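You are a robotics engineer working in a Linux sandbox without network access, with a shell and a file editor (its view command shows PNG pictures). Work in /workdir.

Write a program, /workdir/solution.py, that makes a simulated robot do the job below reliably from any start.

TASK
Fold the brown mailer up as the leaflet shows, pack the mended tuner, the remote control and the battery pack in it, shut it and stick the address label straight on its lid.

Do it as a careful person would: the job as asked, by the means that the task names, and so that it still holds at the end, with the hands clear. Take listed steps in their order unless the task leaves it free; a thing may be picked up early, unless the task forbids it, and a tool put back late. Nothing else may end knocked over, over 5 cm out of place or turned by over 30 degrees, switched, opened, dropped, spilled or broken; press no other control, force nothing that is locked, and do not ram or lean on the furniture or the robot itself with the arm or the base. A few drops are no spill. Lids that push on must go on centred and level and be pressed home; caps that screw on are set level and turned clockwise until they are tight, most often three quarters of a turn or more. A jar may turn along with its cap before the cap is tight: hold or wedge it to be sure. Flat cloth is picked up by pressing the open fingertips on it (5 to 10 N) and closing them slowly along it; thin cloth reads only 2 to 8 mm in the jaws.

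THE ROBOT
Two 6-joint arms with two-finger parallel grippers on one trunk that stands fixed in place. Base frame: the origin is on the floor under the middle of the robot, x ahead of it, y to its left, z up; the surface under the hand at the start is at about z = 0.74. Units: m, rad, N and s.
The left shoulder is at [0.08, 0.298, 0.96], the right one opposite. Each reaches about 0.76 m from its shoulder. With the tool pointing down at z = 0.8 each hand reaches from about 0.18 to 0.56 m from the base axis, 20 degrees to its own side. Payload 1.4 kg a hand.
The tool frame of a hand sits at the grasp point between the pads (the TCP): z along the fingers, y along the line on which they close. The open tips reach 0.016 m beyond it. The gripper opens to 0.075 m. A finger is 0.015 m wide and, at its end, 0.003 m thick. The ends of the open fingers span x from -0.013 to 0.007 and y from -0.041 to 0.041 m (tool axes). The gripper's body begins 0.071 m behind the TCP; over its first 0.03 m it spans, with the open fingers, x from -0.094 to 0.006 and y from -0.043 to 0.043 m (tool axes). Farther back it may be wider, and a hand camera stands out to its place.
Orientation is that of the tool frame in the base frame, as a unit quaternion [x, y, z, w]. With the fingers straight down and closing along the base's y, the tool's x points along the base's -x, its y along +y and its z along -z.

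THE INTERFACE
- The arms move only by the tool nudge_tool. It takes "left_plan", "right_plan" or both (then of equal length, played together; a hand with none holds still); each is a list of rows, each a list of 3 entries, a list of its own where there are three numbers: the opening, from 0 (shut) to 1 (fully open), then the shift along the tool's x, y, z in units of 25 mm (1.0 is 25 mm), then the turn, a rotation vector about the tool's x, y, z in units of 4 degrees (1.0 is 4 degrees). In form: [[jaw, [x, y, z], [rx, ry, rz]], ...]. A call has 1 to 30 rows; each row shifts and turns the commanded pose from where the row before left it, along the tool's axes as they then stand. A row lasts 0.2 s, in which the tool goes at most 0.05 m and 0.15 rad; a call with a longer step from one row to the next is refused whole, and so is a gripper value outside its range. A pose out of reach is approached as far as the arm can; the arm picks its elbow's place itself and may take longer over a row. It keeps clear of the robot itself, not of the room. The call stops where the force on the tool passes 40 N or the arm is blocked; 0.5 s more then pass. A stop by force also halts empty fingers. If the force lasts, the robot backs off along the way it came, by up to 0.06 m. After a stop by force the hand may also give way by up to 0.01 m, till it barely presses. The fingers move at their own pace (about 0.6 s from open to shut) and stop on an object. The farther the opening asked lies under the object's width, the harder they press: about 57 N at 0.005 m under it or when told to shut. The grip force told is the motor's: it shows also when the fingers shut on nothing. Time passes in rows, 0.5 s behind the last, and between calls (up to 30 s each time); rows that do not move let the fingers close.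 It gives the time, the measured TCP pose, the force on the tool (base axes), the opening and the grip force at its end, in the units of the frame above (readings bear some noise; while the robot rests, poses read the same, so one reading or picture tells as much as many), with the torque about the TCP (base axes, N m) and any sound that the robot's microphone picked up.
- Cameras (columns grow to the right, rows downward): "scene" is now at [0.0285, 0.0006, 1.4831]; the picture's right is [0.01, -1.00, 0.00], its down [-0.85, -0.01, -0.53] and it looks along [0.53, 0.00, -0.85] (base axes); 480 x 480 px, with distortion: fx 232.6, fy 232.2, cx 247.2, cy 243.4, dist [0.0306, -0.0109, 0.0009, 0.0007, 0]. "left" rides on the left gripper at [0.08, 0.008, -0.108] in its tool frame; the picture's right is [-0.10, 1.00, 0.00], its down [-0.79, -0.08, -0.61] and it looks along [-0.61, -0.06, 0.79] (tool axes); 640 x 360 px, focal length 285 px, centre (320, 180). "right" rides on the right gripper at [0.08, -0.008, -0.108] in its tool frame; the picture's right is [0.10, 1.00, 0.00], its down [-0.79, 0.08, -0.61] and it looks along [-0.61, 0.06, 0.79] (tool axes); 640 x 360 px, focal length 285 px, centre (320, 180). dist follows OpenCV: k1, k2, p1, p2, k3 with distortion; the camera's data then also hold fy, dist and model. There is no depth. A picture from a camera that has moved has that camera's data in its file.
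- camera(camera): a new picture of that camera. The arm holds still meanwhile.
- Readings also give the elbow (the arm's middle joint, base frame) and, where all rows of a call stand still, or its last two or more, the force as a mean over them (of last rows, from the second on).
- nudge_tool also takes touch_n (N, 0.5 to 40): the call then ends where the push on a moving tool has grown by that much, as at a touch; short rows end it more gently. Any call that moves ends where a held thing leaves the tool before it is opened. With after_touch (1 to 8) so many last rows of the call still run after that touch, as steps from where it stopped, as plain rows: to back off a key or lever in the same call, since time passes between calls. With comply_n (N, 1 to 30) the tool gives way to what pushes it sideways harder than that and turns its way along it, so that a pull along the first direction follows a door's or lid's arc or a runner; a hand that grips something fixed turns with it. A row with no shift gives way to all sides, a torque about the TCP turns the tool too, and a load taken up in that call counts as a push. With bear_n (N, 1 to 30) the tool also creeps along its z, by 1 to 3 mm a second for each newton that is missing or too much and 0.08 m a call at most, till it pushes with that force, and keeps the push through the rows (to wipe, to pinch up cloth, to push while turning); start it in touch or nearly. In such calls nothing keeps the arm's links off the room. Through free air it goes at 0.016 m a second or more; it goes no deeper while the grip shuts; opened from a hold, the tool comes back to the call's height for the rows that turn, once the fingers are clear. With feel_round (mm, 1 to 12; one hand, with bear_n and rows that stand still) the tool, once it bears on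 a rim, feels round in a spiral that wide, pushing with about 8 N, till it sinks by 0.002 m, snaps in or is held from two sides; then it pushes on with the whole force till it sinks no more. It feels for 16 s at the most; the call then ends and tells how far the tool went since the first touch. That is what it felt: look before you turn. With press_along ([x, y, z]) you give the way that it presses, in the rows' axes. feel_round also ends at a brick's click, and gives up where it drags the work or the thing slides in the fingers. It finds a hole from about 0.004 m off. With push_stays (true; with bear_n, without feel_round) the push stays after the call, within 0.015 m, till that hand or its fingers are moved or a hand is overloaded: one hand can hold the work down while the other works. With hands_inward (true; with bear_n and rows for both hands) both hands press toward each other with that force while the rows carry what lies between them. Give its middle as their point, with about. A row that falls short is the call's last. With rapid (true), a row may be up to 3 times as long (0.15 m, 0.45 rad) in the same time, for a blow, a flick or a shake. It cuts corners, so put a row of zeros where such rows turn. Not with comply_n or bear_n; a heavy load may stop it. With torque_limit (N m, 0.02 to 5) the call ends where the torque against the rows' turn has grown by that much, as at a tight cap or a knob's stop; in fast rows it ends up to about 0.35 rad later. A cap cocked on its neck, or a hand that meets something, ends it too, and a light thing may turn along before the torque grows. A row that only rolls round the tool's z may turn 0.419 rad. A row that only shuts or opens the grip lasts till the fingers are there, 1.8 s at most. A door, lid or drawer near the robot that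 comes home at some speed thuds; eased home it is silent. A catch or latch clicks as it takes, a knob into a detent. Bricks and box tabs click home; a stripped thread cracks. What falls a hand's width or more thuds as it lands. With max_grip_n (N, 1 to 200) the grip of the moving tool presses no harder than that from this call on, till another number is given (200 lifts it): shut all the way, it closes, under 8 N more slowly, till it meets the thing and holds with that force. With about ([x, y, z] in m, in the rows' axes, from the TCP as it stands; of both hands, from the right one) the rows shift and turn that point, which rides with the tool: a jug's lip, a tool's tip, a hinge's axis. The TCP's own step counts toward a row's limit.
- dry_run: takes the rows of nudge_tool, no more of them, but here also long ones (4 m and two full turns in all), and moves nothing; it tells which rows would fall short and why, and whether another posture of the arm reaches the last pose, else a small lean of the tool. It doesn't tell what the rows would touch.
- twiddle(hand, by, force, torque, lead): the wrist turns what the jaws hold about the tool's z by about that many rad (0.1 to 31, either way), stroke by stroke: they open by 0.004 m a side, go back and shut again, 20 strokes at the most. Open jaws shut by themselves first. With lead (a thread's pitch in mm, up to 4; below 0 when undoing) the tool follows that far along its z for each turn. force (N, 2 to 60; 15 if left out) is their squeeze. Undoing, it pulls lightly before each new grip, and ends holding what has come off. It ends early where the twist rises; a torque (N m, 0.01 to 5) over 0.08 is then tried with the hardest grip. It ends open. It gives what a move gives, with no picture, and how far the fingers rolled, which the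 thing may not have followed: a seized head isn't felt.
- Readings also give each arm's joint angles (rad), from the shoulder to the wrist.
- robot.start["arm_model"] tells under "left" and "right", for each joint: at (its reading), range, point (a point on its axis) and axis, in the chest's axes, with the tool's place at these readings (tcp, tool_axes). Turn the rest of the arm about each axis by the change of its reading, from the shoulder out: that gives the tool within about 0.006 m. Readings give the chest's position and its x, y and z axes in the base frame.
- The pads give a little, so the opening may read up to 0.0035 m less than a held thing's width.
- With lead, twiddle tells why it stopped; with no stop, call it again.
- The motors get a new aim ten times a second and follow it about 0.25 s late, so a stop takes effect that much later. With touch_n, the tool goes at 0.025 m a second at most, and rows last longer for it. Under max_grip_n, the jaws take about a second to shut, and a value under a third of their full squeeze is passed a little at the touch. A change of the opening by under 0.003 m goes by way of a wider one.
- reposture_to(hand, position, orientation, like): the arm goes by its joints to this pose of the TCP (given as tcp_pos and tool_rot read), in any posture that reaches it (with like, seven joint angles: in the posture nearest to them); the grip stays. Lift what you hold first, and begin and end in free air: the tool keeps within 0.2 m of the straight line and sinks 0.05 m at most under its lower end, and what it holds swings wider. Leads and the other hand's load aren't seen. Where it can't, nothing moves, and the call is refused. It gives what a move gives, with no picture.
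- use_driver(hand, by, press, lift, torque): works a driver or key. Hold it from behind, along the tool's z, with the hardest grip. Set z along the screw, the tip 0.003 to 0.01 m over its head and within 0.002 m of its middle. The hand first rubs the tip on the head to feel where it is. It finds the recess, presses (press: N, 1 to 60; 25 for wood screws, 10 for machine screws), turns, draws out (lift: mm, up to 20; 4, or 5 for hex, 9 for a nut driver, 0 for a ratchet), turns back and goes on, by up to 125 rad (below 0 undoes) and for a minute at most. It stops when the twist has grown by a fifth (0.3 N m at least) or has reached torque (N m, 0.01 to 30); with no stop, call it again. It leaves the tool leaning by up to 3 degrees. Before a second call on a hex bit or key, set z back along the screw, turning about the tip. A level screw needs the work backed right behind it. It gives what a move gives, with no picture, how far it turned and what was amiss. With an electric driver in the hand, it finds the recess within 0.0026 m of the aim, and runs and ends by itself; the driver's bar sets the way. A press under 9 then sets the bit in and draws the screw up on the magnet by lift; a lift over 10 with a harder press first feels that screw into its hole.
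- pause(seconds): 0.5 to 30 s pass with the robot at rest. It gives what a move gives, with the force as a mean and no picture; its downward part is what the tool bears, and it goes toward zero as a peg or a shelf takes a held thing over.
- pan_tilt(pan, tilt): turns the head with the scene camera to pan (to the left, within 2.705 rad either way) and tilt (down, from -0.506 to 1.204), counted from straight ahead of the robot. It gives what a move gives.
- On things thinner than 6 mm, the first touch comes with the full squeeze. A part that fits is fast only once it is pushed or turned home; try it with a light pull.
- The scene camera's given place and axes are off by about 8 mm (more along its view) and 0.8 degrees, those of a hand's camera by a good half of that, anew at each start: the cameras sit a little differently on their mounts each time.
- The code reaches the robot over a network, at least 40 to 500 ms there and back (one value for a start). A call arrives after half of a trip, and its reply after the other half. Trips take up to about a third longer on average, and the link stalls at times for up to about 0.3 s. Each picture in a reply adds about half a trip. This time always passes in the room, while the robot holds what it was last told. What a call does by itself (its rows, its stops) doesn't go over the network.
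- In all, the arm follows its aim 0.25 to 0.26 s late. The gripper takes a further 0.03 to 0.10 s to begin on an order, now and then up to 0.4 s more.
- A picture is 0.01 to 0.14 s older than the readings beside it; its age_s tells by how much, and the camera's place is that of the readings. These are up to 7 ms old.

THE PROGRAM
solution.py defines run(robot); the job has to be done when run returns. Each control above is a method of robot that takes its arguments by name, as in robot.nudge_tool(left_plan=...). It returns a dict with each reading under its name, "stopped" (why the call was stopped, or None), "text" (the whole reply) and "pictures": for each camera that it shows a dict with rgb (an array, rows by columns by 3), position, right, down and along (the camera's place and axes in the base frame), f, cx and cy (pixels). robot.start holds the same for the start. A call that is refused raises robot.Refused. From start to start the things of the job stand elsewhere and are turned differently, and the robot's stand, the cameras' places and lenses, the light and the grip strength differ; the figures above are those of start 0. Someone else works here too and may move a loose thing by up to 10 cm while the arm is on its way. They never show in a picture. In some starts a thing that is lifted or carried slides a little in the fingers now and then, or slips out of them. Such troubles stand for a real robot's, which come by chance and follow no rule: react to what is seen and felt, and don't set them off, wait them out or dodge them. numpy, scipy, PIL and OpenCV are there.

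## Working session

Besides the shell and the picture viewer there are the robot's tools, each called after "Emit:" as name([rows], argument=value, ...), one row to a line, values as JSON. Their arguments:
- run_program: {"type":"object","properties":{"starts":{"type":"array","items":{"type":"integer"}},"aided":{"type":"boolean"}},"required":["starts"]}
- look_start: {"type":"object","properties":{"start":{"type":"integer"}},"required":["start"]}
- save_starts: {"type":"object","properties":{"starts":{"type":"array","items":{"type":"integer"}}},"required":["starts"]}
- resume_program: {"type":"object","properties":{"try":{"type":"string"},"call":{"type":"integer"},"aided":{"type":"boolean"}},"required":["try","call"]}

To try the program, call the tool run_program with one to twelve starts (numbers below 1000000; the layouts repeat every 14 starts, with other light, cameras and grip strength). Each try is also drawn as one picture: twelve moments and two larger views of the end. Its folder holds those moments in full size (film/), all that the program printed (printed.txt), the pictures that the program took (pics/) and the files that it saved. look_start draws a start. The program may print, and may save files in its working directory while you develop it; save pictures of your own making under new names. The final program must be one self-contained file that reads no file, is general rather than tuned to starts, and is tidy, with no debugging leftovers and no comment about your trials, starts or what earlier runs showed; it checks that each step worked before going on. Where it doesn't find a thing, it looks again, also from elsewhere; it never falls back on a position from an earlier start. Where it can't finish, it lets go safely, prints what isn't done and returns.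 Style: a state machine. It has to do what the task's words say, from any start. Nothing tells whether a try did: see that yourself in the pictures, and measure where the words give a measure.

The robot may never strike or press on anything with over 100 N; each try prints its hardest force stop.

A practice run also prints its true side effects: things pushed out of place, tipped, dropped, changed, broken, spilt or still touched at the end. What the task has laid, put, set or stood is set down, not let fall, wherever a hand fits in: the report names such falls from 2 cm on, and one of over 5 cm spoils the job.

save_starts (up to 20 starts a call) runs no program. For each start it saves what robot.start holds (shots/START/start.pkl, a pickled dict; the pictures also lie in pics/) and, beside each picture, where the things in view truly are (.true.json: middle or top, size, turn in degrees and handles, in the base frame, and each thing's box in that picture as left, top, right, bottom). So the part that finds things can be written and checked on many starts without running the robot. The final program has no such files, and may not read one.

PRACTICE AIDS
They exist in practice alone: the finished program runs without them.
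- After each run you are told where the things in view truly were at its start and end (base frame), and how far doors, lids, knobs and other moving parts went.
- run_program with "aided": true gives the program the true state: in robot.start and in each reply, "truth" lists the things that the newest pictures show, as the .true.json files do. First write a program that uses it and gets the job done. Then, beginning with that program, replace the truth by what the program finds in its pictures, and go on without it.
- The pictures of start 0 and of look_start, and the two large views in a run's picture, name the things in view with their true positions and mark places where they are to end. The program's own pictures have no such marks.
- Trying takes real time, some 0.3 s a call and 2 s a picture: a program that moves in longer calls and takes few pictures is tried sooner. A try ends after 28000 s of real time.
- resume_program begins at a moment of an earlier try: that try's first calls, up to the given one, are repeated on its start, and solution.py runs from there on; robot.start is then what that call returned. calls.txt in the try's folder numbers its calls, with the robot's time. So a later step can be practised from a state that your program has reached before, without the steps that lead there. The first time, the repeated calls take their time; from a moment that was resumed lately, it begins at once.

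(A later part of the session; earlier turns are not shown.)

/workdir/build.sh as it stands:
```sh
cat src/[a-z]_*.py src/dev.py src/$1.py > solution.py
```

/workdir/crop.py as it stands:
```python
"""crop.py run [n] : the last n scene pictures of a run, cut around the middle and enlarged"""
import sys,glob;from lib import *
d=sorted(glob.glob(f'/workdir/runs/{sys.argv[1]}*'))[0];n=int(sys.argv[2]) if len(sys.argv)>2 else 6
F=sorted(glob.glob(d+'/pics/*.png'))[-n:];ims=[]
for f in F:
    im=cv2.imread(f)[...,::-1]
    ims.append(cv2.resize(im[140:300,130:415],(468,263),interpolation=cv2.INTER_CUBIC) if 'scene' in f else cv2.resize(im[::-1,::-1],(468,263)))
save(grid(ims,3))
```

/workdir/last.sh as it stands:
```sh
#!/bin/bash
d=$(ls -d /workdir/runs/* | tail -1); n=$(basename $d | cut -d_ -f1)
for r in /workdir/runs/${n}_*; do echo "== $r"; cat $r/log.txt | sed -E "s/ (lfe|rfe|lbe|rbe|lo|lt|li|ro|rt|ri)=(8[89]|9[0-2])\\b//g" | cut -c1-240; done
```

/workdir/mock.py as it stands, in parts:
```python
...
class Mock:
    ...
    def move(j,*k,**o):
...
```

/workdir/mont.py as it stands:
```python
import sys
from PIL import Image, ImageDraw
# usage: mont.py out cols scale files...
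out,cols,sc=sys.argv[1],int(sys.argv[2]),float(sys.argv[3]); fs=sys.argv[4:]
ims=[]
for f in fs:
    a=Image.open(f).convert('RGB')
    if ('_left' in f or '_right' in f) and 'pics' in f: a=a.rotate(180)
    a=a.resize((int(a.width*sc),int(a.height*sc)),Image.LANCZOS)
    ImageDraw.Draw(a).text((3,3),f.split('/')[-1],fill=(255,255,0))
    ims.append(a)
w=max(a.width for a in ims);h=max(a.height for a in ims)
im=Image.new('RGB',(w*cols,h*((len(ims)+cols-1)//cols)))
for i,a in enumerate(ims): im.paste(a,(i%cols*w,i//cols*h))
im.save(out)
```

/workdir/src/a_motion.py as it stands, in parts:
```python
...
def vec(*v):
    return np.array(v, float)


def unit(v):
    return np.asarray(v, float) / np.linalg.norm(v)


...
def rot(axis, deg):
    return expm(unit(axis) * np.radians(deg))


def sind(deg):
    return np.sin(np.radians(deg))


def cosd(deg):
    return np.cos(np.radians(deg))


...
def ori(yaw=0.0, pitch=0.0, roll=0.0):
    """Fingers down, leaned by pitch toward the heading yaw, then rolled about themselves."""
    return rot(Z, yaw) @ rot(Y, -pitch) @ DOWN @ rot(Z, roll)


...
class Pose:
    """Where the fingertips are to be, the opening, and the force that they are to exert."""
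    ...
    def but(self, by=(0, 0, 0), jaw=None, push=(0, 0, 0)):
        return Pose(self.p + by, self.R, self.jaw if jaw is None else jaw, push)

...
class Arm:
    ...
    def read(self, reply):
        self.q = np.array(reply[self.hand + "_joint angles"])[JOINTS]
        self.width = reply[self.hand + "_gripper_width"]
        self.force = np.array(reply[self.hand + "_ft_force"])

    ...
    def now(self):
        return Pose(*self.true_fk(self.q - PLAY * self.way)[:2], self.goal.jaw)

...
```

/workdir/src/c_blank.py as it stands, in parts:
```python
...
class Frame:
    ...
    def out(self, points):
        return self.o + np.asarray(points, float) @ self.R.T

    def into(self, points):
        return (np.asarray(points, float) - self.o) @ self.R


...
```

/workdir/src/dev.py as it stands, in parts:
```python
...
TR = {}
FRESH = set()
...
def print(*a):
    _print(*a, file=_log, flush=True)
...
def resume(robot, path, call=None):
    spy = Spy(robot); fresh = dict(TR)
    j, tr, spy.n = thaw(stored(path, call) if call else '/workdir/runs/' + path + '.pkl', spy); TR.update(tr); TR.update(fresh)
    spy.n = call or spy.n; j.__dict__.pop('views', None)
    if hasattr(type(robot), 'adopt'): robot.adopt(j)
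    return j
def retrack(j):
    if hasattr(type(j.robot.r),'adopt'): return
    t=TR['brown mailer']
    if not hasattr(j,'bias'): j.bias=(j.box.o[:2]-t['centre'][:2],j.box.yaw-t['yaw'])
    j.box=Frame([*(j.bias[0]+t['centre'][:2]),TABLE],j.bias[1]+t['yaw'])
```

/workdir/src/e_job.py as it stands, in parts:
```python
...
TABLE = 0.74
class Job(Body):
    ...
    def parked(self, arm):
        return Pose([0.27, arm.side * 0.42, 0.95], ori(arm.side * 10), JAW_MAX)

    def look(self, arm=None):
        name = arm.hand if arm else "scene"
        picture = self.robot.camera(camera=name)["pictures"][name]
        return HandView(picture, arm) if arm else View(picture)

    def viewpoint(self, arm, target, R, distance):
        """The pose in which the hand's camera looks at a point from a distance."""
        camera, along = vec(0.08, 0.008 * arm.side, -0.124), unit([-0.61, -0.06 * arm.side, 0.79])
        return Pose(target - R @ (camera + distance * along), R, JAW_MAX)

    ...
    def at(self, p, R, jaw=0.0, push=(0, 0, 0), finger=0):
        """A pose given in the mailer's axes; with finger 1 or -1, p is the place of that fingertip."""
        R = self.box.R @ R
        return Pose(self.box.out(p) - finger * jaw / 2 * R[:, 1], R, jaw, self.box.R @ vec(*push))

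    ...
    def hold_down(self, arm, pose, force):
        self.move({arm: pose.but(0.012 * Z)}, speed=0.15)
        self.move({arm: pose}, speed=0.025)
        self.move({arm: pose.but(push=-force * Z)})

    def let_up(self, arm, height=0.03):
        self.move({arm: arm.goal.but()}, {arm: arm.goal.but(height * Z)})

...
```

```bash
cd /workdir; bash last.sh
```

```text
== /workdir/runs/075_start0
0.04 (0, -0.6, 1)
6 shut [-0.0115  0.0408  0.0143] [ 3. -0.  1.] 0.0 [([0.394, -0.341, 0.83], 0, -92.0), ([0.427, -0.342, 0.777], 0, -92.0)]
8 4 [-0.0068  0.0384  0.0205] [-6. -1.  1.] 0.0 [([0.394, -0.341, 0.831], 0, -92.0), ([0.427, -0.342, 0.777], 0, -92.0)]
10 7 [-0.0064  0.0369  0.0208] [-5.  1. -1.] 0.0 [([0.394, -0.341, 0.831], 0, -92.0), ([0.427, -0.342, 0.777], 0, -92.0)]
12 10 [-0.0074  0.0387  0.0194] [-2.  3. -9.] 0.0 [([0.394, -0.341, 0.831], 0, -92.0), ([0.427, -0.342, 0.777], 0, -92.0)]
14 12 [-0.0073  0.0381  0.0194] [ -2.   5. -10.] 0.0 [([0.394, -0.341, 0.831], 0, -92.0), ([0.427, -0.342, 0.777], 0, -92.0)]
16 14 [-0.0058  0.0367  0.0233] [-5.  6. -3.] 0.0 [([0.395, -0.342, 0.836], 12, -93.0), ([0.427, -0.342, 0.777], 0, -92.0)]
18 up [-0.0038  0.0389  0.1168] [-0. -1. -2.] 0.0 [([0.381, -0.34, 0.895], 80, -96.0), ([0.427, -0.342, 0.777], 0, -92.0)]
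21 up [0.1046 0.1412 0.1208] [ 1. -1.  2.] 0.0 [([0.506, -0.235, 0.92], 52, -97.0), ([0.427, -0.342, 0.777], 0, -92.0)]
== /workdir/runs/075_start12
0.04 (-0.2, 0.15, 1)
6 shut [-0.003   0.0417  0.0174] [ 4. -3. -1.] 0.0002 [([0.364, -0.433, 0.831], 0, -68.0), ([0.388, -0.421, 0.777], 0, -68.0)]
8 4 [-0.0029  0.0416  0.0178] [ 4.  1. -9.] 0.0002 [([0.364, -0.433, 0.831], 0, -68.0), ([0.388, -0.421, 0.777], 0, -68.0)]
10 7 [-0.0033  0.0428  0.0179] [  4.   0. -12.] 0.0002 [([0.364, -0.433, 0.831], 0, -68.0), ([0.388, -0.421, 0.777], 0, -68.0)]
12 10 [-0.0031  0.0431  0.0183] [  4.   0. -13.] 0.0002 [([0.364, -0.433, 0.831], 0, -68.0), ([0.388, -0.421, 0.777], 0, -68.0)]
14 12 [-0.0034  0.0437  0.0182] [  3.   0. -14.] 0.0002 [([0.364, -0.433, 0.831], 0, -68.0), ([0.388, -0.421, 0.778], 0, -68.0)]
16 14 [-0.003   0.0433  0.0192] [  3.  -2. -14.] 0.0002 [([0.364, -0.433, 0.831], 0, -68.0), ([0.388, -0.421, 0.778], 0, -68.0)]
18 16 [-0.0019  0.0433  0.0214] [  4.  -1. -16.] 0.0002 [([0.365, -0.433, 0.833], 1, -68.0), ([0.389, -0.421, 0.778], 1, -68.0)]
20 18 [-0.0017  0.0439  0.0217] [  4.  -3. -16.] 0.0002 [([0.365, -0.432, 0.833], 1, -68.0), ([0.389, -0.42, 0.779], 1, -68.0)]
22 20 [-0.0003  0.0439  0.0238] [  4.  -2. -16.] 0.0002 [([0.366, -0.432, 0.834], 2, -68.0), ([0.389, -0.42, 0.78], 2, -68.0)]
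24 23 [0.0018 0.0441 0.0276] [  4.  -3. -17.] 0.0002 [([0.368, -0.43, 0.836], 4, -69.0), ([0.39, -0.419, 0.782], 4, -69.0)]
26 26 [0.0035 0.0466 0.0299] [  5.  -3. -18.] 0.0002 [([0.368, -0.429, 0.838], 5, -70.0), ([0.39, -0.419, 0.783], 5, -70.0)]
28 up [-0.0075  0.0409  0.1157] [ 0.  0. -3.] 0.0002 [([0.335, -0.444, 0.897], 78, -71.0), ([0.386, -0.419, 0.777], 0, -70.0)]
31 up [0.0981 0.1405 0.1196] [ 1. -3.  1.] 0.0002 [([0.409, -0.311, 0.903], 57, -76.0), ([0.386, -0.419, 0.777], 0, -70.0)]
== /workdir/runs/075_start2
0.04 (0, 0, 1)
6 shut [-0.0044  0.0413  0.0164] [5. 1. 0.] 0.0 [([0.368, -0.365, 0.831], 0, -98.0), ([0.401, -0.368, 0.777], 0, -98.0)]
8 4 [-0.0005  0.0414  0.0172] [-2.  0. -2.] 0.0 [([0.368, -0.366, 0.831], 0, -98.0), ([0.401, -0.368, 0.777], 0, -98.0)]
10 7 [0.0001 0.0413 0.0179] [ 1. -1. -8.] 0.0 [([0.368, -0.366, 0.831], 0, -98.0), ([0.401, -0.368, 0.777], 0, -98.0)]
12 10 [0.0001 0.0413 0.0179] [ 0. -2. -9.] 0.0 [([0.369, -0.366, 0.832], 0, -98.0), ([0.401, -0.368, 0.778], 0, -98.0)]
14 12 [0.0007 0.0422 0.0185] [ -0.  -1. -10.] 0.0 [([0.369, -0.366, 0.832], 0, -98.0), ([0.401, -0.368, 0.778], 0, -98.0)]
16 14 [0.0009 0.0422 0.0189] [ -1.  -2. -14.] 0.0 [([0.369, -0.366, 0.832], 0, -98.0), ([0.401, -0.368, 0.778], 0, -98.0)]
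18 16 [0.0026 0.0418 0.0214] [ -1.  -2. -13.] 0.0 [([0.371, -0.366, 0.834], 2, -98.0), ([0.402, -0.368, 0.779], 2, -98.0)]
20 18 [0.0052 0.0423 0.0252] [ -2.  -2. -13.] 0.0 [([0.374, -0.366, 0.837], 4, -98.0), ([0.404, -0.368, 0.781], 4, -98.0)]
22 20 [0.008  0.0424 0.0286] [ -3.  -2. -12.] 0.0 [([0.376, -0.367, 0.839], 6, -98.0), ([0.405, -0.369, 0.783], 6, -98.0)]
24 23 [0.0131 0.0427 0.0343] [ -2.  -2. -11.] 0.0 [([0.381, -0.367, 0.842], 9, -98.0), ([0.407, -0.369, 0.786], 9, -98.0)]
26 26 [0.0192 0.0427 0.0405] [ -3.  -2. -12.] 0.0 [([0.387, -0.368, 0.846], 13, -98.0), ([0.411, -0.369, 0.789], 13, -98.0)]
28 up [-0.0047  0.0406  0.1167] [-2. -0. -3.] 0.0 [([0.348, -0.361, 0.899], 83, -98.0), ([0.398, -0.366, 0.777], 0, -98.0)]
31 up [0.1056 0.1406 0.1225] [0. 0. 2.] 0.0 [([0.485, -0.281, 0.905], 55, -103.0), ([0.398, -0.366, 0.777], 0, -98.0)]
== /workdir/runs/075_start5
-0.04 (0, 0, 1)
6 shut [-0.0081 -0.038   0.0142] [ 3. -1.  0.] 0.0 [([0.345, -0.385, 0.831], 0, -93.0), ([0.377, -0.387, 0.777], 0, -93.0)]
8 4 [-0.0047 -0.0387  0.0175] [-3.  1.  0.] 0.0 [([0.345, -0.385, 0.831], 0, -93.0), ([0.377, -0.387, 0.777], 0, -93.0)]
10 7 [-0.0046 -0.0399  0.0175] [-4.  1. -3.] 0.0 [([0.345, -0.385, 0.831], 0, -93.0), ([0.377, -0.387, 0.777], 0, -93.0)]
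12 10 [-0.0047 -0.0391  0.0177] [-1.  0. -9.] 0.0 [([0.345, -0.385, 0.831], 0, -93.0), ([0.377, -0.387, 0.778], 0, -93.0)]
14 12 [-0.0047 -0.0399  0.0181] [ -2.   1. -13.] 0.0 [([0.345, -0.385, 0.832], 0, -93.0), ([0.377, -0.387, 0.778], 0, -93.0)]
16 14 [-0.0049 -0.0397  0.0184] [ -1.  -1. -13.] 0.0 [([0.345, -0.385, 0.832], 0, -93.0), ([0.377, -0.387, 0.778], 0, -93.0)]
18 16 [-0.0025 -0.0393  0.0213] [ -2.   1. -14.] 0.0 [([0.347, -0.385, 0.834], 2, -93.0), ([0.378, -0.387, 0.779], 2, -93.0)]
20 18 [ 0.0003 -0.0396  0.0248] [ -1.  -0. -13.] 0.0 [([0.35, -0.385, 0.836], 3, -93.0), ([0.379, -0.387, 0.781], 3, -93.0)]
22 20 [ 0.0012 -0.0395  0.0267] [ -3.   1. -12.] 0.0 [([0.351, -0.385, 0.837], 4, -93.0), ([0.38, -0.387, 0.782], 4, -93.0)]
24 23 [ 0.0073 -0.0395  0.0335] [ -3.   1. -11.] 0.0 [([0.357, -0.385, 0.842], 9, -93.0), ([0.383, -0.387, 0.786], 9, -93.0)]
26 26 [ 0.0119 -0.0391  0.0382] [ -1.   0. -13.] 0.0 [([0.362, -0.386, 0.845], 12, -93.0), ([0.386, -0.387, 0.789], 12, -93.0)]
28 up [-0.0029 -0.0371  0.1199] [-1.  2. -2.] 0.0 [([0.333, -0.384, 0.898], 82, -95.0), ([0.356, -0.389, 0.777], 0, -97.0)]
31 up [0.1044 0.06   0.121 ] [-0. -2.  2.] 0.0 [([0.457, -0.294, 0.913], 54, -91.0), ([0.356, -0.389, 0.777], 0, -97.0)]
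```

```bash
cd /workdir; ls runs/075_start0/pics | tail -8; python3 mont.py v/a.png 3 0.75 $(for s in 0 12; do ls runs/075_start$s/pics/*.png | tail -4 | tail -3; done)
```

```text
021_right.json
021_right.png
022_scene.json
022_scene.png
024_right.json
024_right.png
025_scene.json
025_scene.png
```

View /workdir/v/a.png

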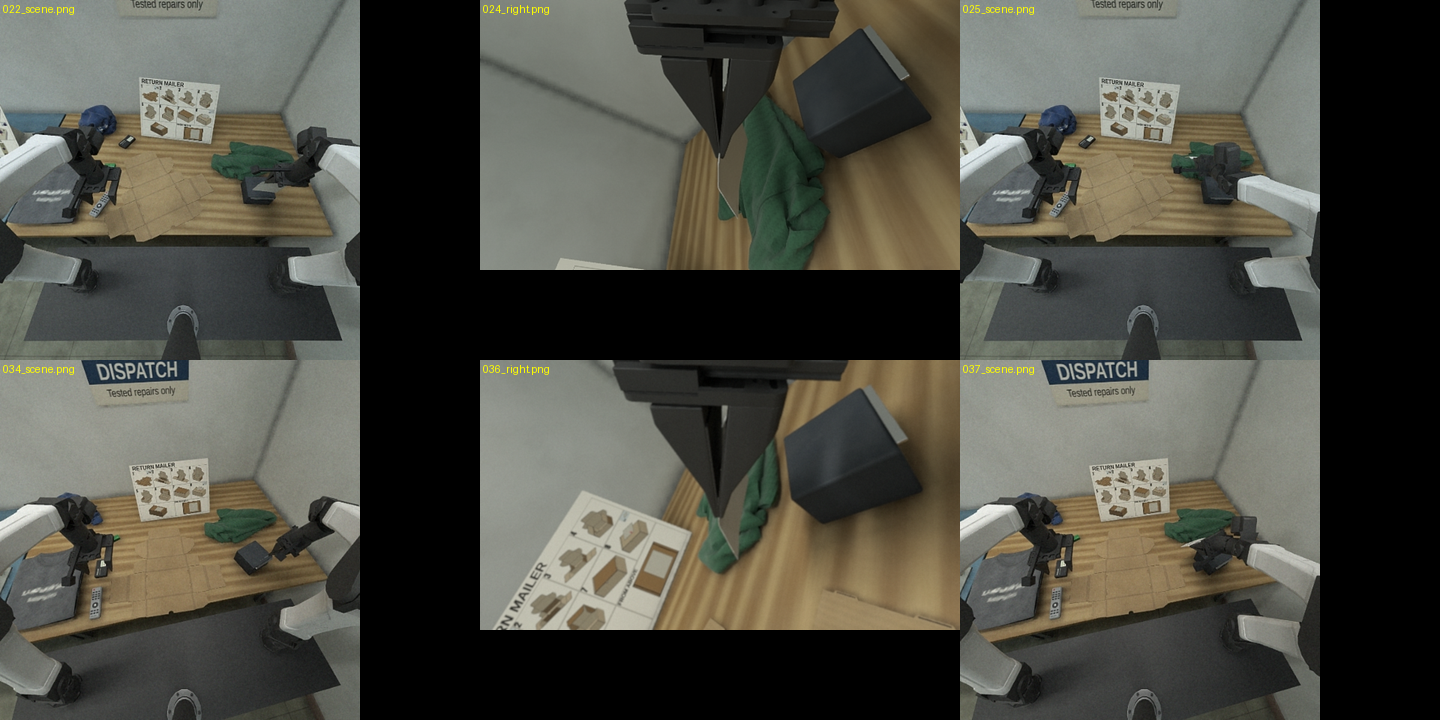

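```bash
cd /workdir; cat > src/exp53.py <<'E'
HALT=False
def run(robot):
    j=resume(robot,'068_start12',331);L,R=j.left,j.right
    j.move({R:Pose((0.3,-0.36,0.92),ori(0,10),0.04)},speed=0.2);j.look();retrack(j)
    t=TR['address label'];TR.setdefault('label feeder',t);F=Frame(t['centre'],t['yaw']+90);F=Frame(F.out([-0.0167,0,0]),F.yaw)
    y,d=0.04,(0,-0.8,1);fl=1;print(j.box.o,j.box.yaw,TR['brown mailer'])
    def P(an,be,jaw=0,push=(0,0,0),r=0.018,by=(0,0,0)):
        Rt=F.R@rot(Y,be)@ori(0,90,90*fl);f=-np.sign(Rt[:,1]@F.R@vec(sind(be),0,cosd(be)));d=vec(-cosd(an),0,sind(an))
        return Pose(F.out((r+0.014)*d+by+y*Y)+0.014*Rt[:,2]-f*jaw/2*Rt[:,1],Rt,jaw,F.R@vec(*push))
    def see(tag,A=R):
        j.look(A);print(j.robot.n,tag,F.into(R.now.p),(F.R.T@R.force).round(),R.width,[(TR[k]['centre'],TR[k]['tilt'],TR[k]['yaw']) for k in ('address label','label feeder','brown mailer') if k in FRESH])
        return abs(TR['address label']['tilt']-TR['label feeder']['tilt'])>3 or TR['label feeder']['tilt']>15
    j.move({R:P(10,70,0.04,by=(-0.03,0,0.04))},{R:P(10,70,0.04,by=(-0.03,0,0.002))},max_grip_n=200)
    j.move(*[{R:P(an,70,0.04)} for an in (14,30,45,65)],speed=0.03)
    j.move({R:P(70,70)},speed=0.02,rest=3);see('shut')
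    for n in (7,10,12,14,16,18,20,23):
        j.move({R:P(75,75,0,n*unit(d))},rest=3)
        if see(n): break
    j.move({R:P(75,75,by=(0,0,0.1))});see('up')
    F=Frame(j.box.out((-0.0167,-0.02,0.08)),j.box.yaw)
    j.move({R:P(40,40,by=(0,0,0.08))},{L:j.viewpoint(L,j.box.out((0,0,0.09)),ori(-70,45),0.25)});see('over',L)
    for be,x,z in ((25,0.008,0.05),(25,0.008,0.035),(25,0.004,0.02),(25,0,0.01),(25,0,0.002)):
        j.move({R:P(be,be,by=(x,0,z))},speed=0.03);see(z,L)
    j.move({R:P(25,25,0.015,by=(0,0,0.002))},speed=0.03,rest=3);see('open',L)
    j.move({R:P(25,25,0.015,by=(-0.035,0,0.0))},speed=0.03);see('out',L)
    j.move({R:P(25,50,0.015,by=(-0.045,0,0.06))});see('out',L)
    j.move({R:j.at((0,-0.02,0.13),ori(30,10))})
    j.hold_down(R,j.at((0,-0.02,0.08),ori(30,10)),5);see('press',L);j.let_up(R);see('up',L)
E
bash build.sh exp53; python3 mock.py 12 | tail -8
```

```text
362 0.035 [-0.0029  0.0381  0. <- rbody:-13; miss right 0.0278 [ 1.103   0.5593  2.4786 -0.9677  2.572
364 0.02 [-0.0068  0.0382  0.0 <- rbody:-29; miss right 0.0284 [ 1.1149  0.6319  2.4792 -1.0436  2.582
366 0.01 [-0.0107  0.0383  0.0 <- rbody:-41; miss right 0.029 [ 1.1269  0.6829  2.4787 -1.0968  2.5928
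368 0.002 [-0.0107  0.0383  0. <- rbody:-48; miss right 0.029 [ 1.1269  0.7209  2.4718 -1.1279  2.5928
370 open [-0.0102  0.0394  0.0 <- rbody:-33; miss right 0.0288 [ 1.1174  0.6855  2.4729 -1.0914  2.584
372 out [-0.0417  0.0387  0.01 <- rbody:-61; miss right 0.0338 [ 1.227   0.7423  2.513  -1.2165  2.682
374 out [-0.0482  0.0352  0.06 <- rbody:-43; miss right 0.059 [ 0.9732  0.074   2.3629 -0.0019  1.9771
379 press [0.0156 0.0009 0.000 <- miss right 0.0497 [0.6802 0.64   1.3361 0.9744 1.5598 0.3
```

```bash
cd /workdir; python3 - <<'E'
s=open('src/exp53.py').read()
s=s.replace("ori(0,90,90*fl)","ori(25,90,90*fl)").replace("P(40,40,by=(0,0,0.08))","P(55,55,by=(0.03,0,0.08))")
s=s.replace("((25,0.008,0.05),(25,0.008,0.035),(25,0.004,0.02),(25,0,0.01),(25,0,0.002))","((50,0.034,0.062),(50,0.028,0.052),(50,0.012,0.036),(50,0.003,0.018),(50,0,0.004))")
s=s.replace("P(25,25,0.015,by=(0,0,0.002))","P(50,50,0.015,by=(0,0,0.004))").replace("P(25,25,0.015,by=(-0.035,0,0.0))","P(50,55,0.015,r=0.045)").replace("P(25,50,0.015,by=(-0.045,0,0.06))","P(60,60,0.015,r=0.07)")
s=s.replace("j.move({R:j.at((0,-0.02,0.13),ori(30,10))})","j.move({R:j.at((0,-0.02,0.13),ori(0,5))})").replace("ori(30,10)","ori(0,5)")
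open('src/exp53.py','w').write(s)
E
bash build.sh exp53; python3 mock.py 12 | tail -12
```

```text
337 shut [-0.0057  0.0471  0.0 <- room 7 f+ feeder r 16/16; room -3 f- feeder r 7/13; room 14 f- feeder r 1/8
339 7 [-0.0054  0.0449  0.0191 <- room 15 f- feeder r 1/6
358 over [0.0242 0.0411 0.0964 <- miss right 0.0284 [0.648  0.1523 2.1865 0.0355 1.4986 1.9; miss right 0.0284 [0.648  0.1523 2.1865 0.0355 1.4986 1.9
360 0.062 [0.0264 0.0418 0.077 <- miss right 0.0278 [ 0.6786  0.1864  2.3001 -0.1902  1.582
362 0.052 [0.0206 0.0417 0.067 <- miss right 0.0264 [ 0.6898  0.2024  2.3328 -0.2401  1.586
364 0.036 [0.0052 0.0416 0.051 <- miss right 0.0288 [ 0.7205  0.222   2.3986 -0.3288  1.598
366 0.018 [-0.0035  0.0415  0. <- miss right 0.0302 [ 0.7384  0.2701  2.4434 -0.4237  1.605
368 0.004 [-0.0064  0.0415  0. <- miss right 0.0307 [ 0.7445  0.3195  2.4641 -0.4944  1.607
370 open [-0.0033  0.0431  0.0 <- miss right 0.0302 [ 0.7329  0.3092  2.4453 -0.464   1.603
372 out [-0.0199  0.0421  0.03 <- miss right 0.0352 [ 0.7266  0.2173  2.3977 -0.2482  1.52 
374 out [-0.024   0.0414  0.06 <- miss right 0.0379 [0.696  0.1508 2.2801 0.0188 1.4312 1.9
379 press [ 0.0178 -0.0008  0. <- miss right 0.0283 [0.6413 0.7065 1.2293 1.1201 1.566  0.8
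```

```bash
cd /workdir; python3 - <<'E'
s=open('src/exp53.py').read()
s=s.replace("ori(25,90,90*fl)","ori(35,90,90*fl)").replace("P(55,55,by=(0.03,0,0.08))","P(25,25,by=(0.01,0,0.08))")
s=s.replace("((50,0.034,0.062),(50,0.028,0.052),(50,0.012,0.036),(50,0.003,0.018),(50,0,0.004))","((22,0.016,0.05),(22,0.014,0.038),(22,0.007,0.025),(22,0.002,0.012),(22,0,0.002))")
s=s.replace("P(50,50,0.015,by=(0,0,0.004))","P(22,22,0.015,by=(0,0,0.002))").replace("P(50,55,0.015,r=0.045)","P(22,22,0.015,r=0.045)").replace("P(60,60,0.015,r=0.07)","P(40,22,0.015,r=0.07)")
open('src/exp53.py','w').write(s)
E
bash build.sh exp53; python3 mock.py 12 | tail -12
```

```text
351 20 [-0.0049  0.0488  0.019 <- room 13 f- feeder r 1/4
353 23 [-0.0049  0.0488  0.019 <- room 13 f- feeder r 1/5
355 up [-0.0045  0.0504  0.116 <- miss right 0.009 [-0.747   0.4756  1.6028  1.4359  1.0284
360 0.05 [-0.0046  0.0493  0.0 <- rbody:-0
362 0.038 [-0.0038  0.0473  0. <- rbody:-12
364 0.025 [-0.0108  0.0474  0. <- rbody:-25
366 0.012 [-0.0157  0.0476  0. <- rbody:-32
368 0.002 [-0.0177  0.0478  0. <- rbody:-32; miss right 0.0029 [ 0.9044  0.713   2.6407 -1.4359  1.921
370 open [-0.0175  0.0488  0.0 <- rbody:-25; miss right 0.0023 [ 0.8937  0.6937  2.6446 -1.4359  1.910
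372 out [-0.04    0.0473  0.02 <- rbody:-33
374 out [-0.0496  0.0473  0.05 <- rbody:-22
379 press [ 0.0178 -0.0008  0. <- rbody:3
```

Emit:
resume_program(try="068_start12", call=331, aided=true)

```text
start 12: the program ran to its end; ended at 750 s after 40 calls; force stops 0; side effects: parcel label is still touched; picture: runs/076_start12/film.png
truly, at the start (base frame, m): brown mailer middle [0.362, -0.005, 0.741], turned -93.0 degrees; mended tuner middle [0.496, 0.295, 0.749], turned -1.0 degrees; brown mailer inside top [0.366, -0.006, 0.743], turned -93.0 degrees; remote control middle [0.332, 0.303, 0.748], turned -89.0 degrees; battery pack middle [0.663, 0.245, 0.748], turned -66.0 degrees; address label middle [0.358, -0.433, 0.815], turned -68.0 degrees; brown mailer left inner wall middle [0.374, 0.213, 0.741], turned to 0.0 degrees (shut 90.0, open 0.0); brown mailer left wall top middle [0.372, 0.174, 0.741], turned to 0.0 degrees (shut 90.0, open 0.0); brown mailer right outer wall middle [0.354, -0.145, 0.741], turned to 0.0 degrees (shut 90.0, open 0.0); brown mailer right front ear middle [0.256, -0.129, 0.741], turned to -0.0 degrees (shut 90.0, open 0.0); brown mailer left outer wall middle [0.37, 0.134, 0.741], turned to 0.0 degrees (shut 90.0, open 0.0); brown mailer right wall top middle [0.352, -0.185, 0.741], turned to 0.0 degrees (shut 90.0, open 0.0); brown mailer front wall middle [0.262, 0.0, 0.741], turned to 0.0 degrees (shut 90.0, open 0.0); brown mailer left front ear middle [0.27, 0.129, 0.741], turned to -0.0 degrees (shut 90.0, open 0.0); brown mailer right inner wall middle [0.35, -0.224, 0.741], turned to 0.0 degrees (shut 90.0, open 0.0); brown mailer right back ear middle [0.454, -0.14, 0.741], turned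 to 0.0 degrees (shut 90.0, open 0.0)
truly, at the end (base frame, m): brown mailer middle [0.382, 0.001, 0.741], turned -107.0 degrees; battery pack middle [0.387, -0.049, 0.751], turned 162.0 degrees; address label middle [0.448, -0.016, 0.847], turned -14.0 degrees; brown mailer lid middle [0.383, 0.0, 0.82], turned to 83.7 degrees (shut 90.0, open 0.0); brown mailer left wall top middle [0.411, 0.097, 0.815], turned to 82.0 degrees (shut 90.0, open 0.0); brown mailer left front ear middle [0.373, 0.108, 0.779], turned to 89.5 degrees (shut 90.0, open 0.0); brown mailer left lid wing middle [0.406, 0.09, 0.793], turned to 89.1 degrees (shut 90.0, open 0.0); brown mailer left inner wall middle [0.409, 0.093, 0.779], turned to 97.3 degrees (shut 90.0, open 0.0); brown mailer left outer wall middle [0.412, 0.1, 0.778], turned to 89.7 degrees (shut 90.0, open 0.0); brown mailer right wall top middle [0.354, -0.096, 0.815], turned to 88.4 degrees (shut 90.0, open 0.0); brown mailer right lid wing middle [0.355, -0.081, 0.794], turned to 103.0 degrees (shut 90.0, open 0.0); brown mailer back wall middle [0.443, -0.017, 0.778], turned to 91.0 degrees (shut 90.0, open 0.0); brown mailer tuck flap middle [0.323, 0.018, 0.793], turned to 94.1 degrees (shut 90.0, open 0.0); brown mailer right inner wall middle [0.355, -0.092, 0.779], turned to 91.0 degrees (shut 90.0, open 0.0); brown mailer front wall middle [0.317, 0.02, 0.778], turned to 84.3 degrees (shut 90.0, open 0.0); brown mailer right outer wall middle [0.353, -0.099, 0.778], turned to 89.6 degrees (shut 90.0, open 0.0)
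truly, parts that move: brown mailer left inner wall turns from 90 (shut) to 0 (open) degrees: 0 at the start, 0 to 97.3 on the way, 97.3 at the end; brown mailer left wall top turns from 90 (shut) to 0 (open) degrees: 0 at the start, 0 to 82 on the way, 82 at the end; brown mailer right outer wall turns from 90 (shut) to 0 (open) degrees: 0 at the start, 0 to 89.6 on the way, 89.6 at the end; brown mailer right front ear turns from 90 (shut) to 0 (open) degrees: -0 at the start, -0 to 89.7 on the way, 89.7 at the end; brown mailer left outer wall turns from 90 (shut) to 0 (open) degrees: 0 at the start, 0 to 89.7 on the way, 89.7 at the end; brown mailer right wall top turns from 90 (shut) to 0 (open) degrees: 0 at the start, 0 to 88.4 on the way, 88.4 at the end; brown mailer front wall turns from 90 (shut) to 0 (open) degrees: 0 at the start, 0 to 84.3 on the way, 84.3 at the end; brown mailer left front ear turns from 90 (shut) to 0 (open) degrees: -0 at the start, -0 to 89.5 on the way, 89.5 at the end
```

```bash
cd /workdir; bash last.sh; python3 crop.py 076 12
```

```text
== /workdir/runs/076_start12
[0.3948 0.0008 0.74  ] -9.536435384703168 {'name': 'brown mailer', 'centre': [0.397, 0.001, 0.741], 'size': [0.206, 0.128, 0.003], 'yaw': -99.0, 'tilt': 0, 'foot_top_z': [0.74, 0.743]}
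337 shut [-0.0095  0.0525  0.0194] [ 3. -3.  1.] 0.0002 [([0.368, -0.433, 0.831], 0, -68.0), ([0.388, -0.421, 0.777], 0, -68.0)]
339 7 [-0.0075  0.051   0.0204] [-4.  7. -3.] 0.0002 [([0.369, -0.433, 0.831], 0, -68.0), ([0.388, -0.421, 0.777], 0, -68.0)]
341 10 [-0.0083  0.0499  0.0211] [-4.  7. -6.] 0.0002 [([0.369, -0.433, 0.831], 0, -68.0), ([0.388, -0.421, 0.777], 0, -68.0)]
343 12 [-0.001   0.0419  0.0401] [-0.  0. -2.] 0.0 [([0.379, -0.439, 0.842], 28, -75.0), ([0.388, -0.421, 0.777], 0, -68.0)]
   !! miss right 0.009 [-0.7469  0.4756  1.6028  1.4359  1.0284  0.2948]
345 up [-0.0035  0.0525  0.1185] [ 1. -3. -0.] 0.0002 [([0.365, -0.433, 0.913], 24, -75.0), ([0.388, -0.421, 0.777], 0, -68.0)]
348 over [-0.0091  0.0495  0.089 ] [-1. -0. -3.] 0.0 [([0.399, -0.019, 0.897], 42, -86.0), ([0.397, 0.001, 0.741], 0, -99.0)]
350 0.05 [-0.0062  0.0449  0.0497] [-0.  0.  3.] 0.0 [([0.401, -0.024, 0.862], 43, -86.0), ([0.397, 0.001, 0.741], 0, -99.0)]
352 0.038 [-0.004   0.048   0.0404] [ 0. -2.  3.] 0.0 [([0.403, -0.021, 0.858], 44, -86.0), ([0.397, 0.001, 0.741], 0, -99.0)]
354 0.025 [-0.0058  0.0453  0.039 ] [ 3. -0.  5.] 0.0 [([0.401, -0.025, 0.858], 46, -87.0), ([0.397, 0.001, 0.742], 0, -100.0)]
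356 0.012 [-0.0033  0.0467  0.0429] [-0. -6. 10.] 0.0002 [([0.402, -0.026, 0.861], 48, -89.0), ([0.398, 0.003, 0.741], 0, -100.0)]
   !! miss right 0.0029 [ 0.9044  0.713   2.6407 -1.4359  1.9215  1.9479]
358 0.002 [-0.0021  0.0476  0.0439] [-1. -7. 16.] 0.0002 [([0.403, -0.027, 0.863], 49, -90.0), ([0.398, 0.003, 0.741], 0, -100.0)]
   !! miss right 0.0023 [ 0.8937  0.6937  2.6446 -1.4359  1.9101  1.9391]
360 open [-0.007   0.0499  0.042 ] [ 2. -1.  2.] 0.015 [([0.401, -0.022, 0.838], 20, -99.0), ([0.398, 0.003, 0.741], 0, -100.0)]
362 out [-0.0375  0.0491  0.0402] [ 3.  1. -3.] 0.0147 [([0.372, -0.014, 0.837], 19, -96.0), ([0.382, 0.001, 0.741], 0, -107.0)]
364 out [-0.0517  0.0449  0.055 ] [ 2.  1. -3.] 0.015 [([0.354, -0.015, 0.847], 28, -95.0), ([0.382, 0.001, 0.741], 0, -107.0)]
369 press [ 0.016  -0.0014  0.0132] [ 2.  1. 17.] 0.0 [([0.445, -0.012, 0.841], 4, -8.0), ([0.388, -0.421, 0.777], 0, -68.0), ([0.382, 0.001, 0.741], 0, -107.0)]
371 up [ 0.016  -0.0008  0.0308] [-1. -2. -1.] 0.0 [([0.448, -0.016, 0.847], 28, -14.0), ([0.388, -0.421, 0.777], 0, -68.0), ([0.382, 0.001, 0.741], 0, -107.0)]
```

View /workdir/v/a.png

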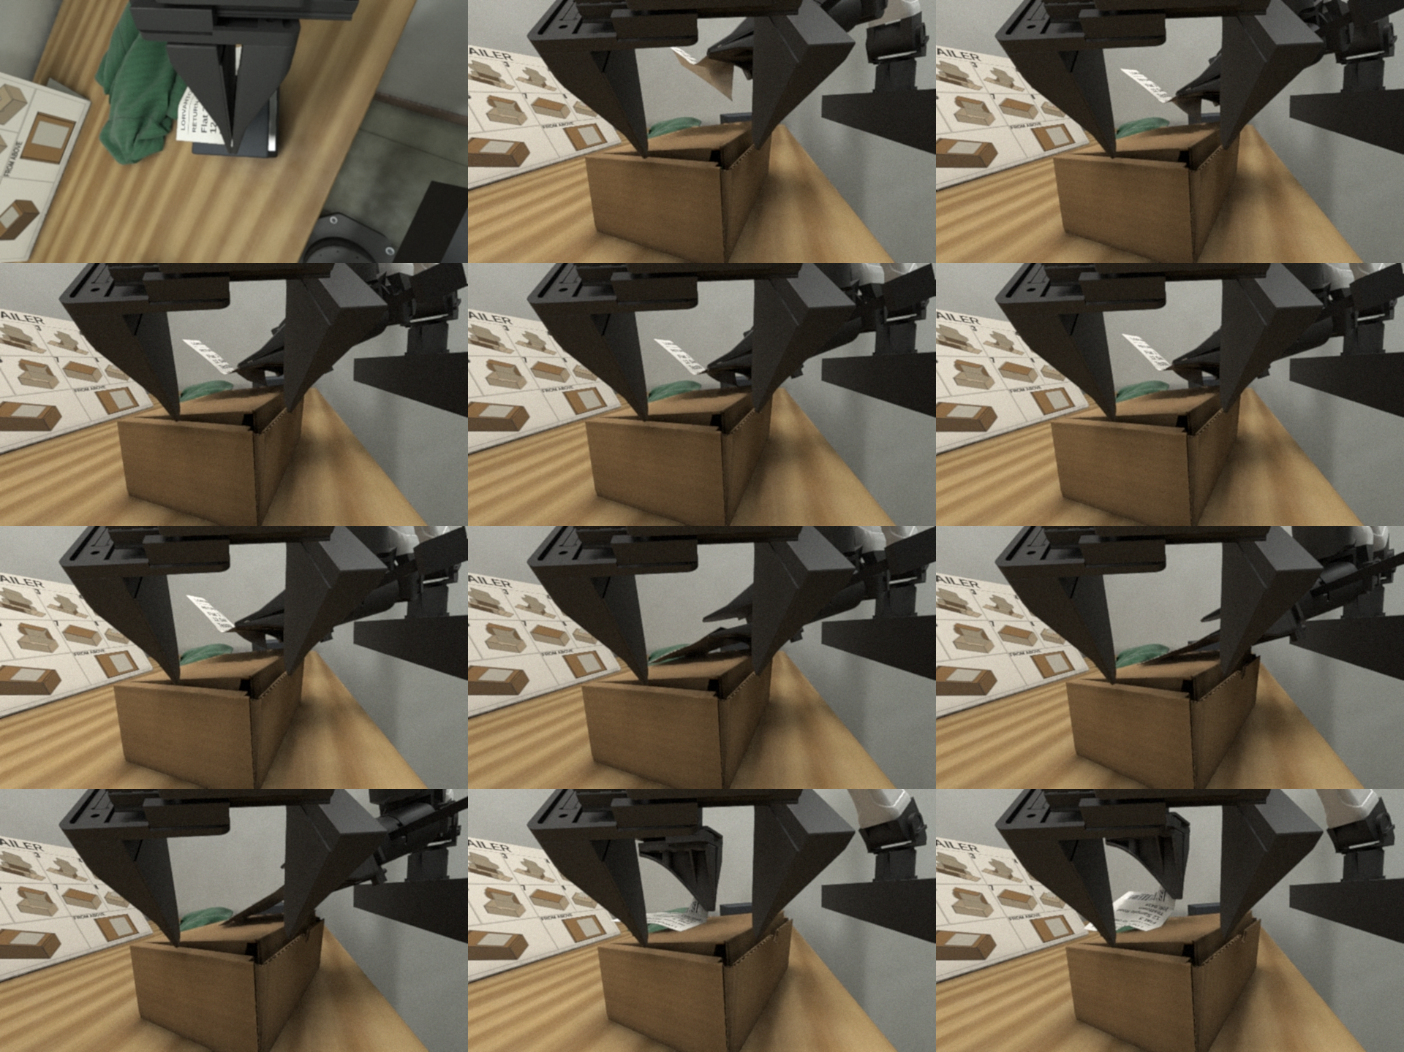

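```bash
cd /workdir
cat > src/exp54.py <<'E'
HALT=False
def run(robot):
    j=resume(robot,'068_start12',331);L,R=j.left,j.right
    j.look();retrack(j)
    def top(z=0.08,n=0): return {A:j.at((0.0,A.side*0.07,z),ori(-A.side*50,25),0,(0,0,-n)) for A in (L,R)}
    j.move(top(0.14),top(0.1),max_grip_n=200);j.move(top(),top(n=4),speed=0.025)
    a=j.box;keys=[]
    for s in np.linspace(0,1,6)[1:]:
        j.box=Frame(a.o+s*(vec(0.45,-0.06,TABLE)-a.o),a.yaw+s*(22-a.yaw));keys.append(top(n=4))
    j.move(*keys,speed=0.05);j.move(top(),top(0.15));j.move({L:j.parked(L),R:Pose((0.3,-0.36,0.92),ori(0,10),0.04)},speed=0.2);j.look();retrack(j)
    t=TR['address label'];TR.setdefault('label feeder',t);F=Frame(t['centre'],t['yaw']+90);F=Frame(F.out([-0.0167,0,0]),F.yaw)
    y,d=0.038,(0,-0.8,1);fl=1;print(j.box.o,j.box.yaw)
    def P(an,be,jaw=0,push=(0,0,0),r=0.018,by=(0,0,0)):
        Rt=F.R@rot(Y,be)@ori(0,90,90*fl);f=-np.sign(Rt[:,1]@F.R@vec(sind(be),0,cosd(be)));d=vec(-cosd(an),0,sind(an))
        return Pose(F.out((r+0.014)*d+by+y*Y)+0.014*Rt[:,2]-f*jaw/2*Rt[:,1],Rt,jaw,F.R@vec(*push))
    def see(tag,A=R):
        j.look(A);print(j.robot.n,tag,F.into(R.now.p),(F.R.T@R.force).round(),L.force,[(TR[k]['centre'],TR[k]['tilt'],TR[k]['yaw']) for k in ('address label','brown mailer') if k in FRESH])
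        return abs(TR['address label']['tilt']-TR['label feeder']['tilt'])>3 or TR['label feeder']['tilt']>15
    j.move({R:P(10,70,0.04,by=(-0.03,0,0.04))},{R:P(10,70,0.04,by=(-0.03,0,0.002))},max_grip_n=200)
    j.move(*[{R:P(an,70,0.04)} for an in (14,30,45,65)],speed=0.03)
    j.move({R:P(70,70)},speed=0.02,rest=3)
    j.move({R:P(75,75,0,16*unit(d))},speed=0.04,rest=3);see('peel')
    j.move({R:P(75,75,by=(0,0,0.1))});see('up')
    F=Frame(j.box.out((-0.0167,-0.02,0.086)),j.box.yaw)
    def Q(u,v,z=0.0): return j.at((u,v-0.02,0.083+z),ori(-75,40))
    j.move({R:P(45,45,by=(0.02,0,0.08))},{L:Q(0.03,0.06,0.05).but(jaw=0.07)});see('over',L);j.look()
    for be,x,z in ((45,0.032,0.056),(45,0.026,0.046),(45,0.012,0.032),(45,0.003,0.016),(45,0,0.004)):
        j.move({R:P(be,be,by=(x,0,z))},speed=0.03);see(z,L)
    j.move({L:Q(0.02,0.0,0.03)});j.hold_down(L,Q(0.02,0.0),5);see('press',R)
    j.move({R:P(45,45,0.012,by=(0,0,0.004))},speed=0.03,rest=3);see('open',R)
    j.move({R:P(42,45,0.012,r=0.05)},speed=0.03);see('out',R)
    j.move({R:P(60,55,0.012,r=0.09)});see('out',R)
    j.let_up(L,0.06);see('up',R)
E
bash build.sh exp54; python3 mock.py 12 | tail -8
```

```text
353 0.046 [0.013  0.0394 0.059 <- hands 0 f- f+ 1/3
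355 0.032 [-0.0008  0.0366  0. <- hands 1 f- f+ 1/5
357 0.016 [-0.0095  0.0367  0. <- hands 13 f- f+ 1/5
364 press [-0.0124  0.0367  0. <- hands 17 plate plate 3/4; hand-arm:15; hands 15 plate f+ 1/2; hand-arm:6; hands 9 plate f+ 3/4; hand-arm:-15; hands 9 plate f+ 1/3
366 open [-0.0079  0.0367  0.0 <- hand-arm:-18; hands 3 plate f+ 1/4
368 out [-0.0332  0.0368  0.03 <- hand-arm:-15; hands 1 plate f+ 1/6
370 out [-0.0393  0.0392  0.08 <- hand-arm:-19; hands 10 plate f+ 1/3
372 up [-0.0393  0.0392  0.081 <- hand-arm:-20; hands 12 plate f+ 3/6
```

Emit:
resume_program(try="068_start12", call=331, aided=true)

```text
start 12: the program ran to its end; ended at 761 s after 41 calls; force stops 0; side effects: none; picture: runs/077_start12/film.png
truly, at the start (base frame, m): brown mailer middle [0.362, -0.005, 0.741], turned -93.0 degrees; mended tuner middle [0.496, 0.295, 0.749], turned -1.0 degrees; brown mailer inside top [0.366, -0.006, 0.743], turned -93.0 degrees; remote control middle [0.332, 0.303, 0.748], turned -89.0 degrees; battery pack middle [0.663, 0.245, 0.748], turned -66.0 degrees; address label middle [0.358, -0.433, 0.815], turned -68.0 degrees; brown mailer left inner wall middle [0.374, 0.213, 0.741], turned to 0.0 degrees (shut 90.0, open 0.0); brown mailer left wall top middle [0.372, 0.174, 0.741], turned to 0.0 degrees (shut 90.0, open 0.0); brown mailer right outer wall middle [0.354, -0.145, 0.741], turned to 0.0 degrees (shut 90.0, open 0.0); brown mailer right front ear middle [0.256, -0.129, 0.741], turned to -0.0 degrees (shut 90.0, open 0.0); brown mailer left outer wall middle [0.37, 0.134, 0.741], turned to 0.0 degrees (shut 90.0, open 0.0); brown mailer right wall top middle [0.352, -0.185, 0.741], turned to 0.0 degrees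 (shut 90.0, open 0.0); brown mailer front wall middle [0.262, 0.0, 0.741], turned to 0.0 degrees (shut 90.0, open 0.0); brown mailer left front ear middle [0.27, 0.129, 0.741], turned to -0.0 degrees (shut 90.0, open 0.0); brown mailer right inner wall middle [0.35, -0.224, 0.741], turned to 0.0 degrees (shut 90.0, open 0.0); brown mailer right back ear middle [0.454, -0.14, 0.741], turned to 0.0 degrees (shut 90.0, open 0.0)
truly, at the end (base frame, m): address label middle [0.445, -0.066, 0.823], turned -71.0 degrees; brown mailer lid middle [0.45, -0.046, 0.82], turned to 90.5 degrees (shut 90.0, open 0.0); brown mailer right wall top middle [0.463, -0.146, 0.815], turned to 88.4 degrees (shut 90.0, open 0.0); brown mailer tuck flap middle [0.385, -0.061, 0.793], turned to 86.6 degrees (shut 90.0, open 0.0); brown mailer back wall middle [0.507, -0.034, 0.778], turned to 84.3 degrees (shut 90.0, open 0.0); brown mailer left wall top middle [0.419, 0.049, 0.815], turned to 82.0 degrees (shut 90.0, open 0.0); brown mailer left lid wing middle [0.427, 0.043, 0.792], turned to 89.1 degrees (shut 90.0, open 0.0); brown mailer front wall middle [0.375, -0.063, 0.778], turned to 84.3 degrees (shut 90.0, open 0.0); brown mailer right inner wall middle [0.462, -0.142, 0.779], turned to 91.1 degrees (shut 90.0, open 0.0); brown mailer right outer wall middle [0.464, -0.149, 0.778], turned to 89.6 degrees (shut 90.0, open 0.0); brown mailer right front ear middle [0.425, -0.155, 0.779], turned to 89.5 degrees (shut 90.0, open 0.0); brown mailer left outer wall middle [0.419, 0.053, 0.778], turned to 89.6 degrees (shut 90.0, open 0.0); label feeder middle [0.388, -0.422, 0.777], turned -68.0 degrees; mailer leaflet middle [0.861, -0.112, 0.873], turned -91.0 degrees
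truly, parts that move: brown mailer left inner wall turns from 90 (shut) to 0 (open) degrees: 0 at the start, 0 to 97.4 on the way, 97.4 at the end; brown mailer left wall top turns from 90 (shut) to 0 (open) degrees: 0 at the start, 0 to 82 on the way, 82 at the end; brown mailer right outer wall turns from 90 (shut) to 0 (open) degrees: 0 at the start, 0 to 89.6 on the way, 89.6 at the end; brown mailer right front ear turns from 90 (shut) to 0 (open) degrees: -0 at the start, -0 to 89.7 on the way, 89.5 at the end; brown mailer left outer wall turns from 90 (shut) to 0 (open) degrees: 0 at the start, 0 to 89.6 on the way, 89.6 at the end; brown mailer right wall top turns from 90 (shut) to 0 (open) degrees: 0 at the start, 0 to 88.4 on the way, 88.4 at the end; brown mailer front wall turns from 90 (shut) to 0 (open) degrees: 0 at the start, 0 to 84.3 on the way, 84.3 at the end; brown mailer left front ear turns from 90 (shut) to 0 (open) degrees: -0 at the start, -0 to -0 on the way, -0 at the end
```

```bash
cd /workdir; bash last.sh; python3 crop.py 077 12
```

```text
== /workdir/runs/077_start12
[ 0.4388 -0.0482  0.74  ] 12.463564615296832
343 peel [ 0.0329 -0.0347  0.0514] [-0. -1. -0.] [-2.4 -2.1 -2.1] [([0.424, -0.485, 0.843], 36, -74.0)]
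345 up [-0.0077  0.0373  0.113 ] [-0.  1. -3.] [-2.2 -0.2 -1. ] [([0.339, -0.435, 0.889], 80, -69.0)]
348 over [0.0069 0.0362 0.0894] [ 0. -0. -2.] [-4.3  3.8  0.6] [([0.448, -0.063, 0.881], 59, -78.0)]
351 0.056 [0.0174 0.0391 0.0644] [0. 0. 2.] [-4.1  2.5 -0.1] [([0.465, -0.057, 0.859], 52, -75.0)]
353 0.046 [0.0125 0.0364 0.0556] [ 0. -1.  2.] [-5.2  2.7 -0.7] [([0.466, -0.061, 0.855], 44, -74.0)]
355 0.032 [-0.0029  0.0358  0.039 ] [ 3.  0. -1.] [-4.9  2.2  0. ] [([0.456, -0.064, 0.846], 29, -72.0)]
357 0.016 [-0.0117  0.0351  0.0235] [ 1. -1.  3.] [-4.8  2.9 -0.4] [([0.451, -0.065, 0.839], 16, -72.0)]
359 0.004 [-0.0136  0.0354  0.014 ] [-1. -2.  3.] [-4.8  1.7  0.1] [([0.45, -0.066, 0.834], 5, -71.0)]
364 press [-0.0133  0.0348  0.013 ] [ 0. -2.  2.] [ 1.1  1.2 10.6] [([0.45, -0.066, 0.834], 5, -71.0)]
366 open [-0.0083  0.0392  0.0195] [ 0. -1. -2.] [ 1.4  0.5 10.8] [([0.451, -0.066, 0.834], 5, -71.0)]
368 out [-0.0344  0.0358  0.0327] [ 4.  0. -2.] [-0.5  1.  10.4] [([0.445, -0.066, 0.823], 5, -71.0)]
370 out [-0.0389  0.0377  0.081 ] [-0.  1. -2.] [-0.3  0.8 10.7] [([0.445, -0.066, 0.823], 5, -71.0)]
372 up [-0.0386  0.0386  0.0818] [-0.  0. -2.] [ 0.   0.9 -1.6] [([0.445, -0.066, 0.823], 5, -71.0)]
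```

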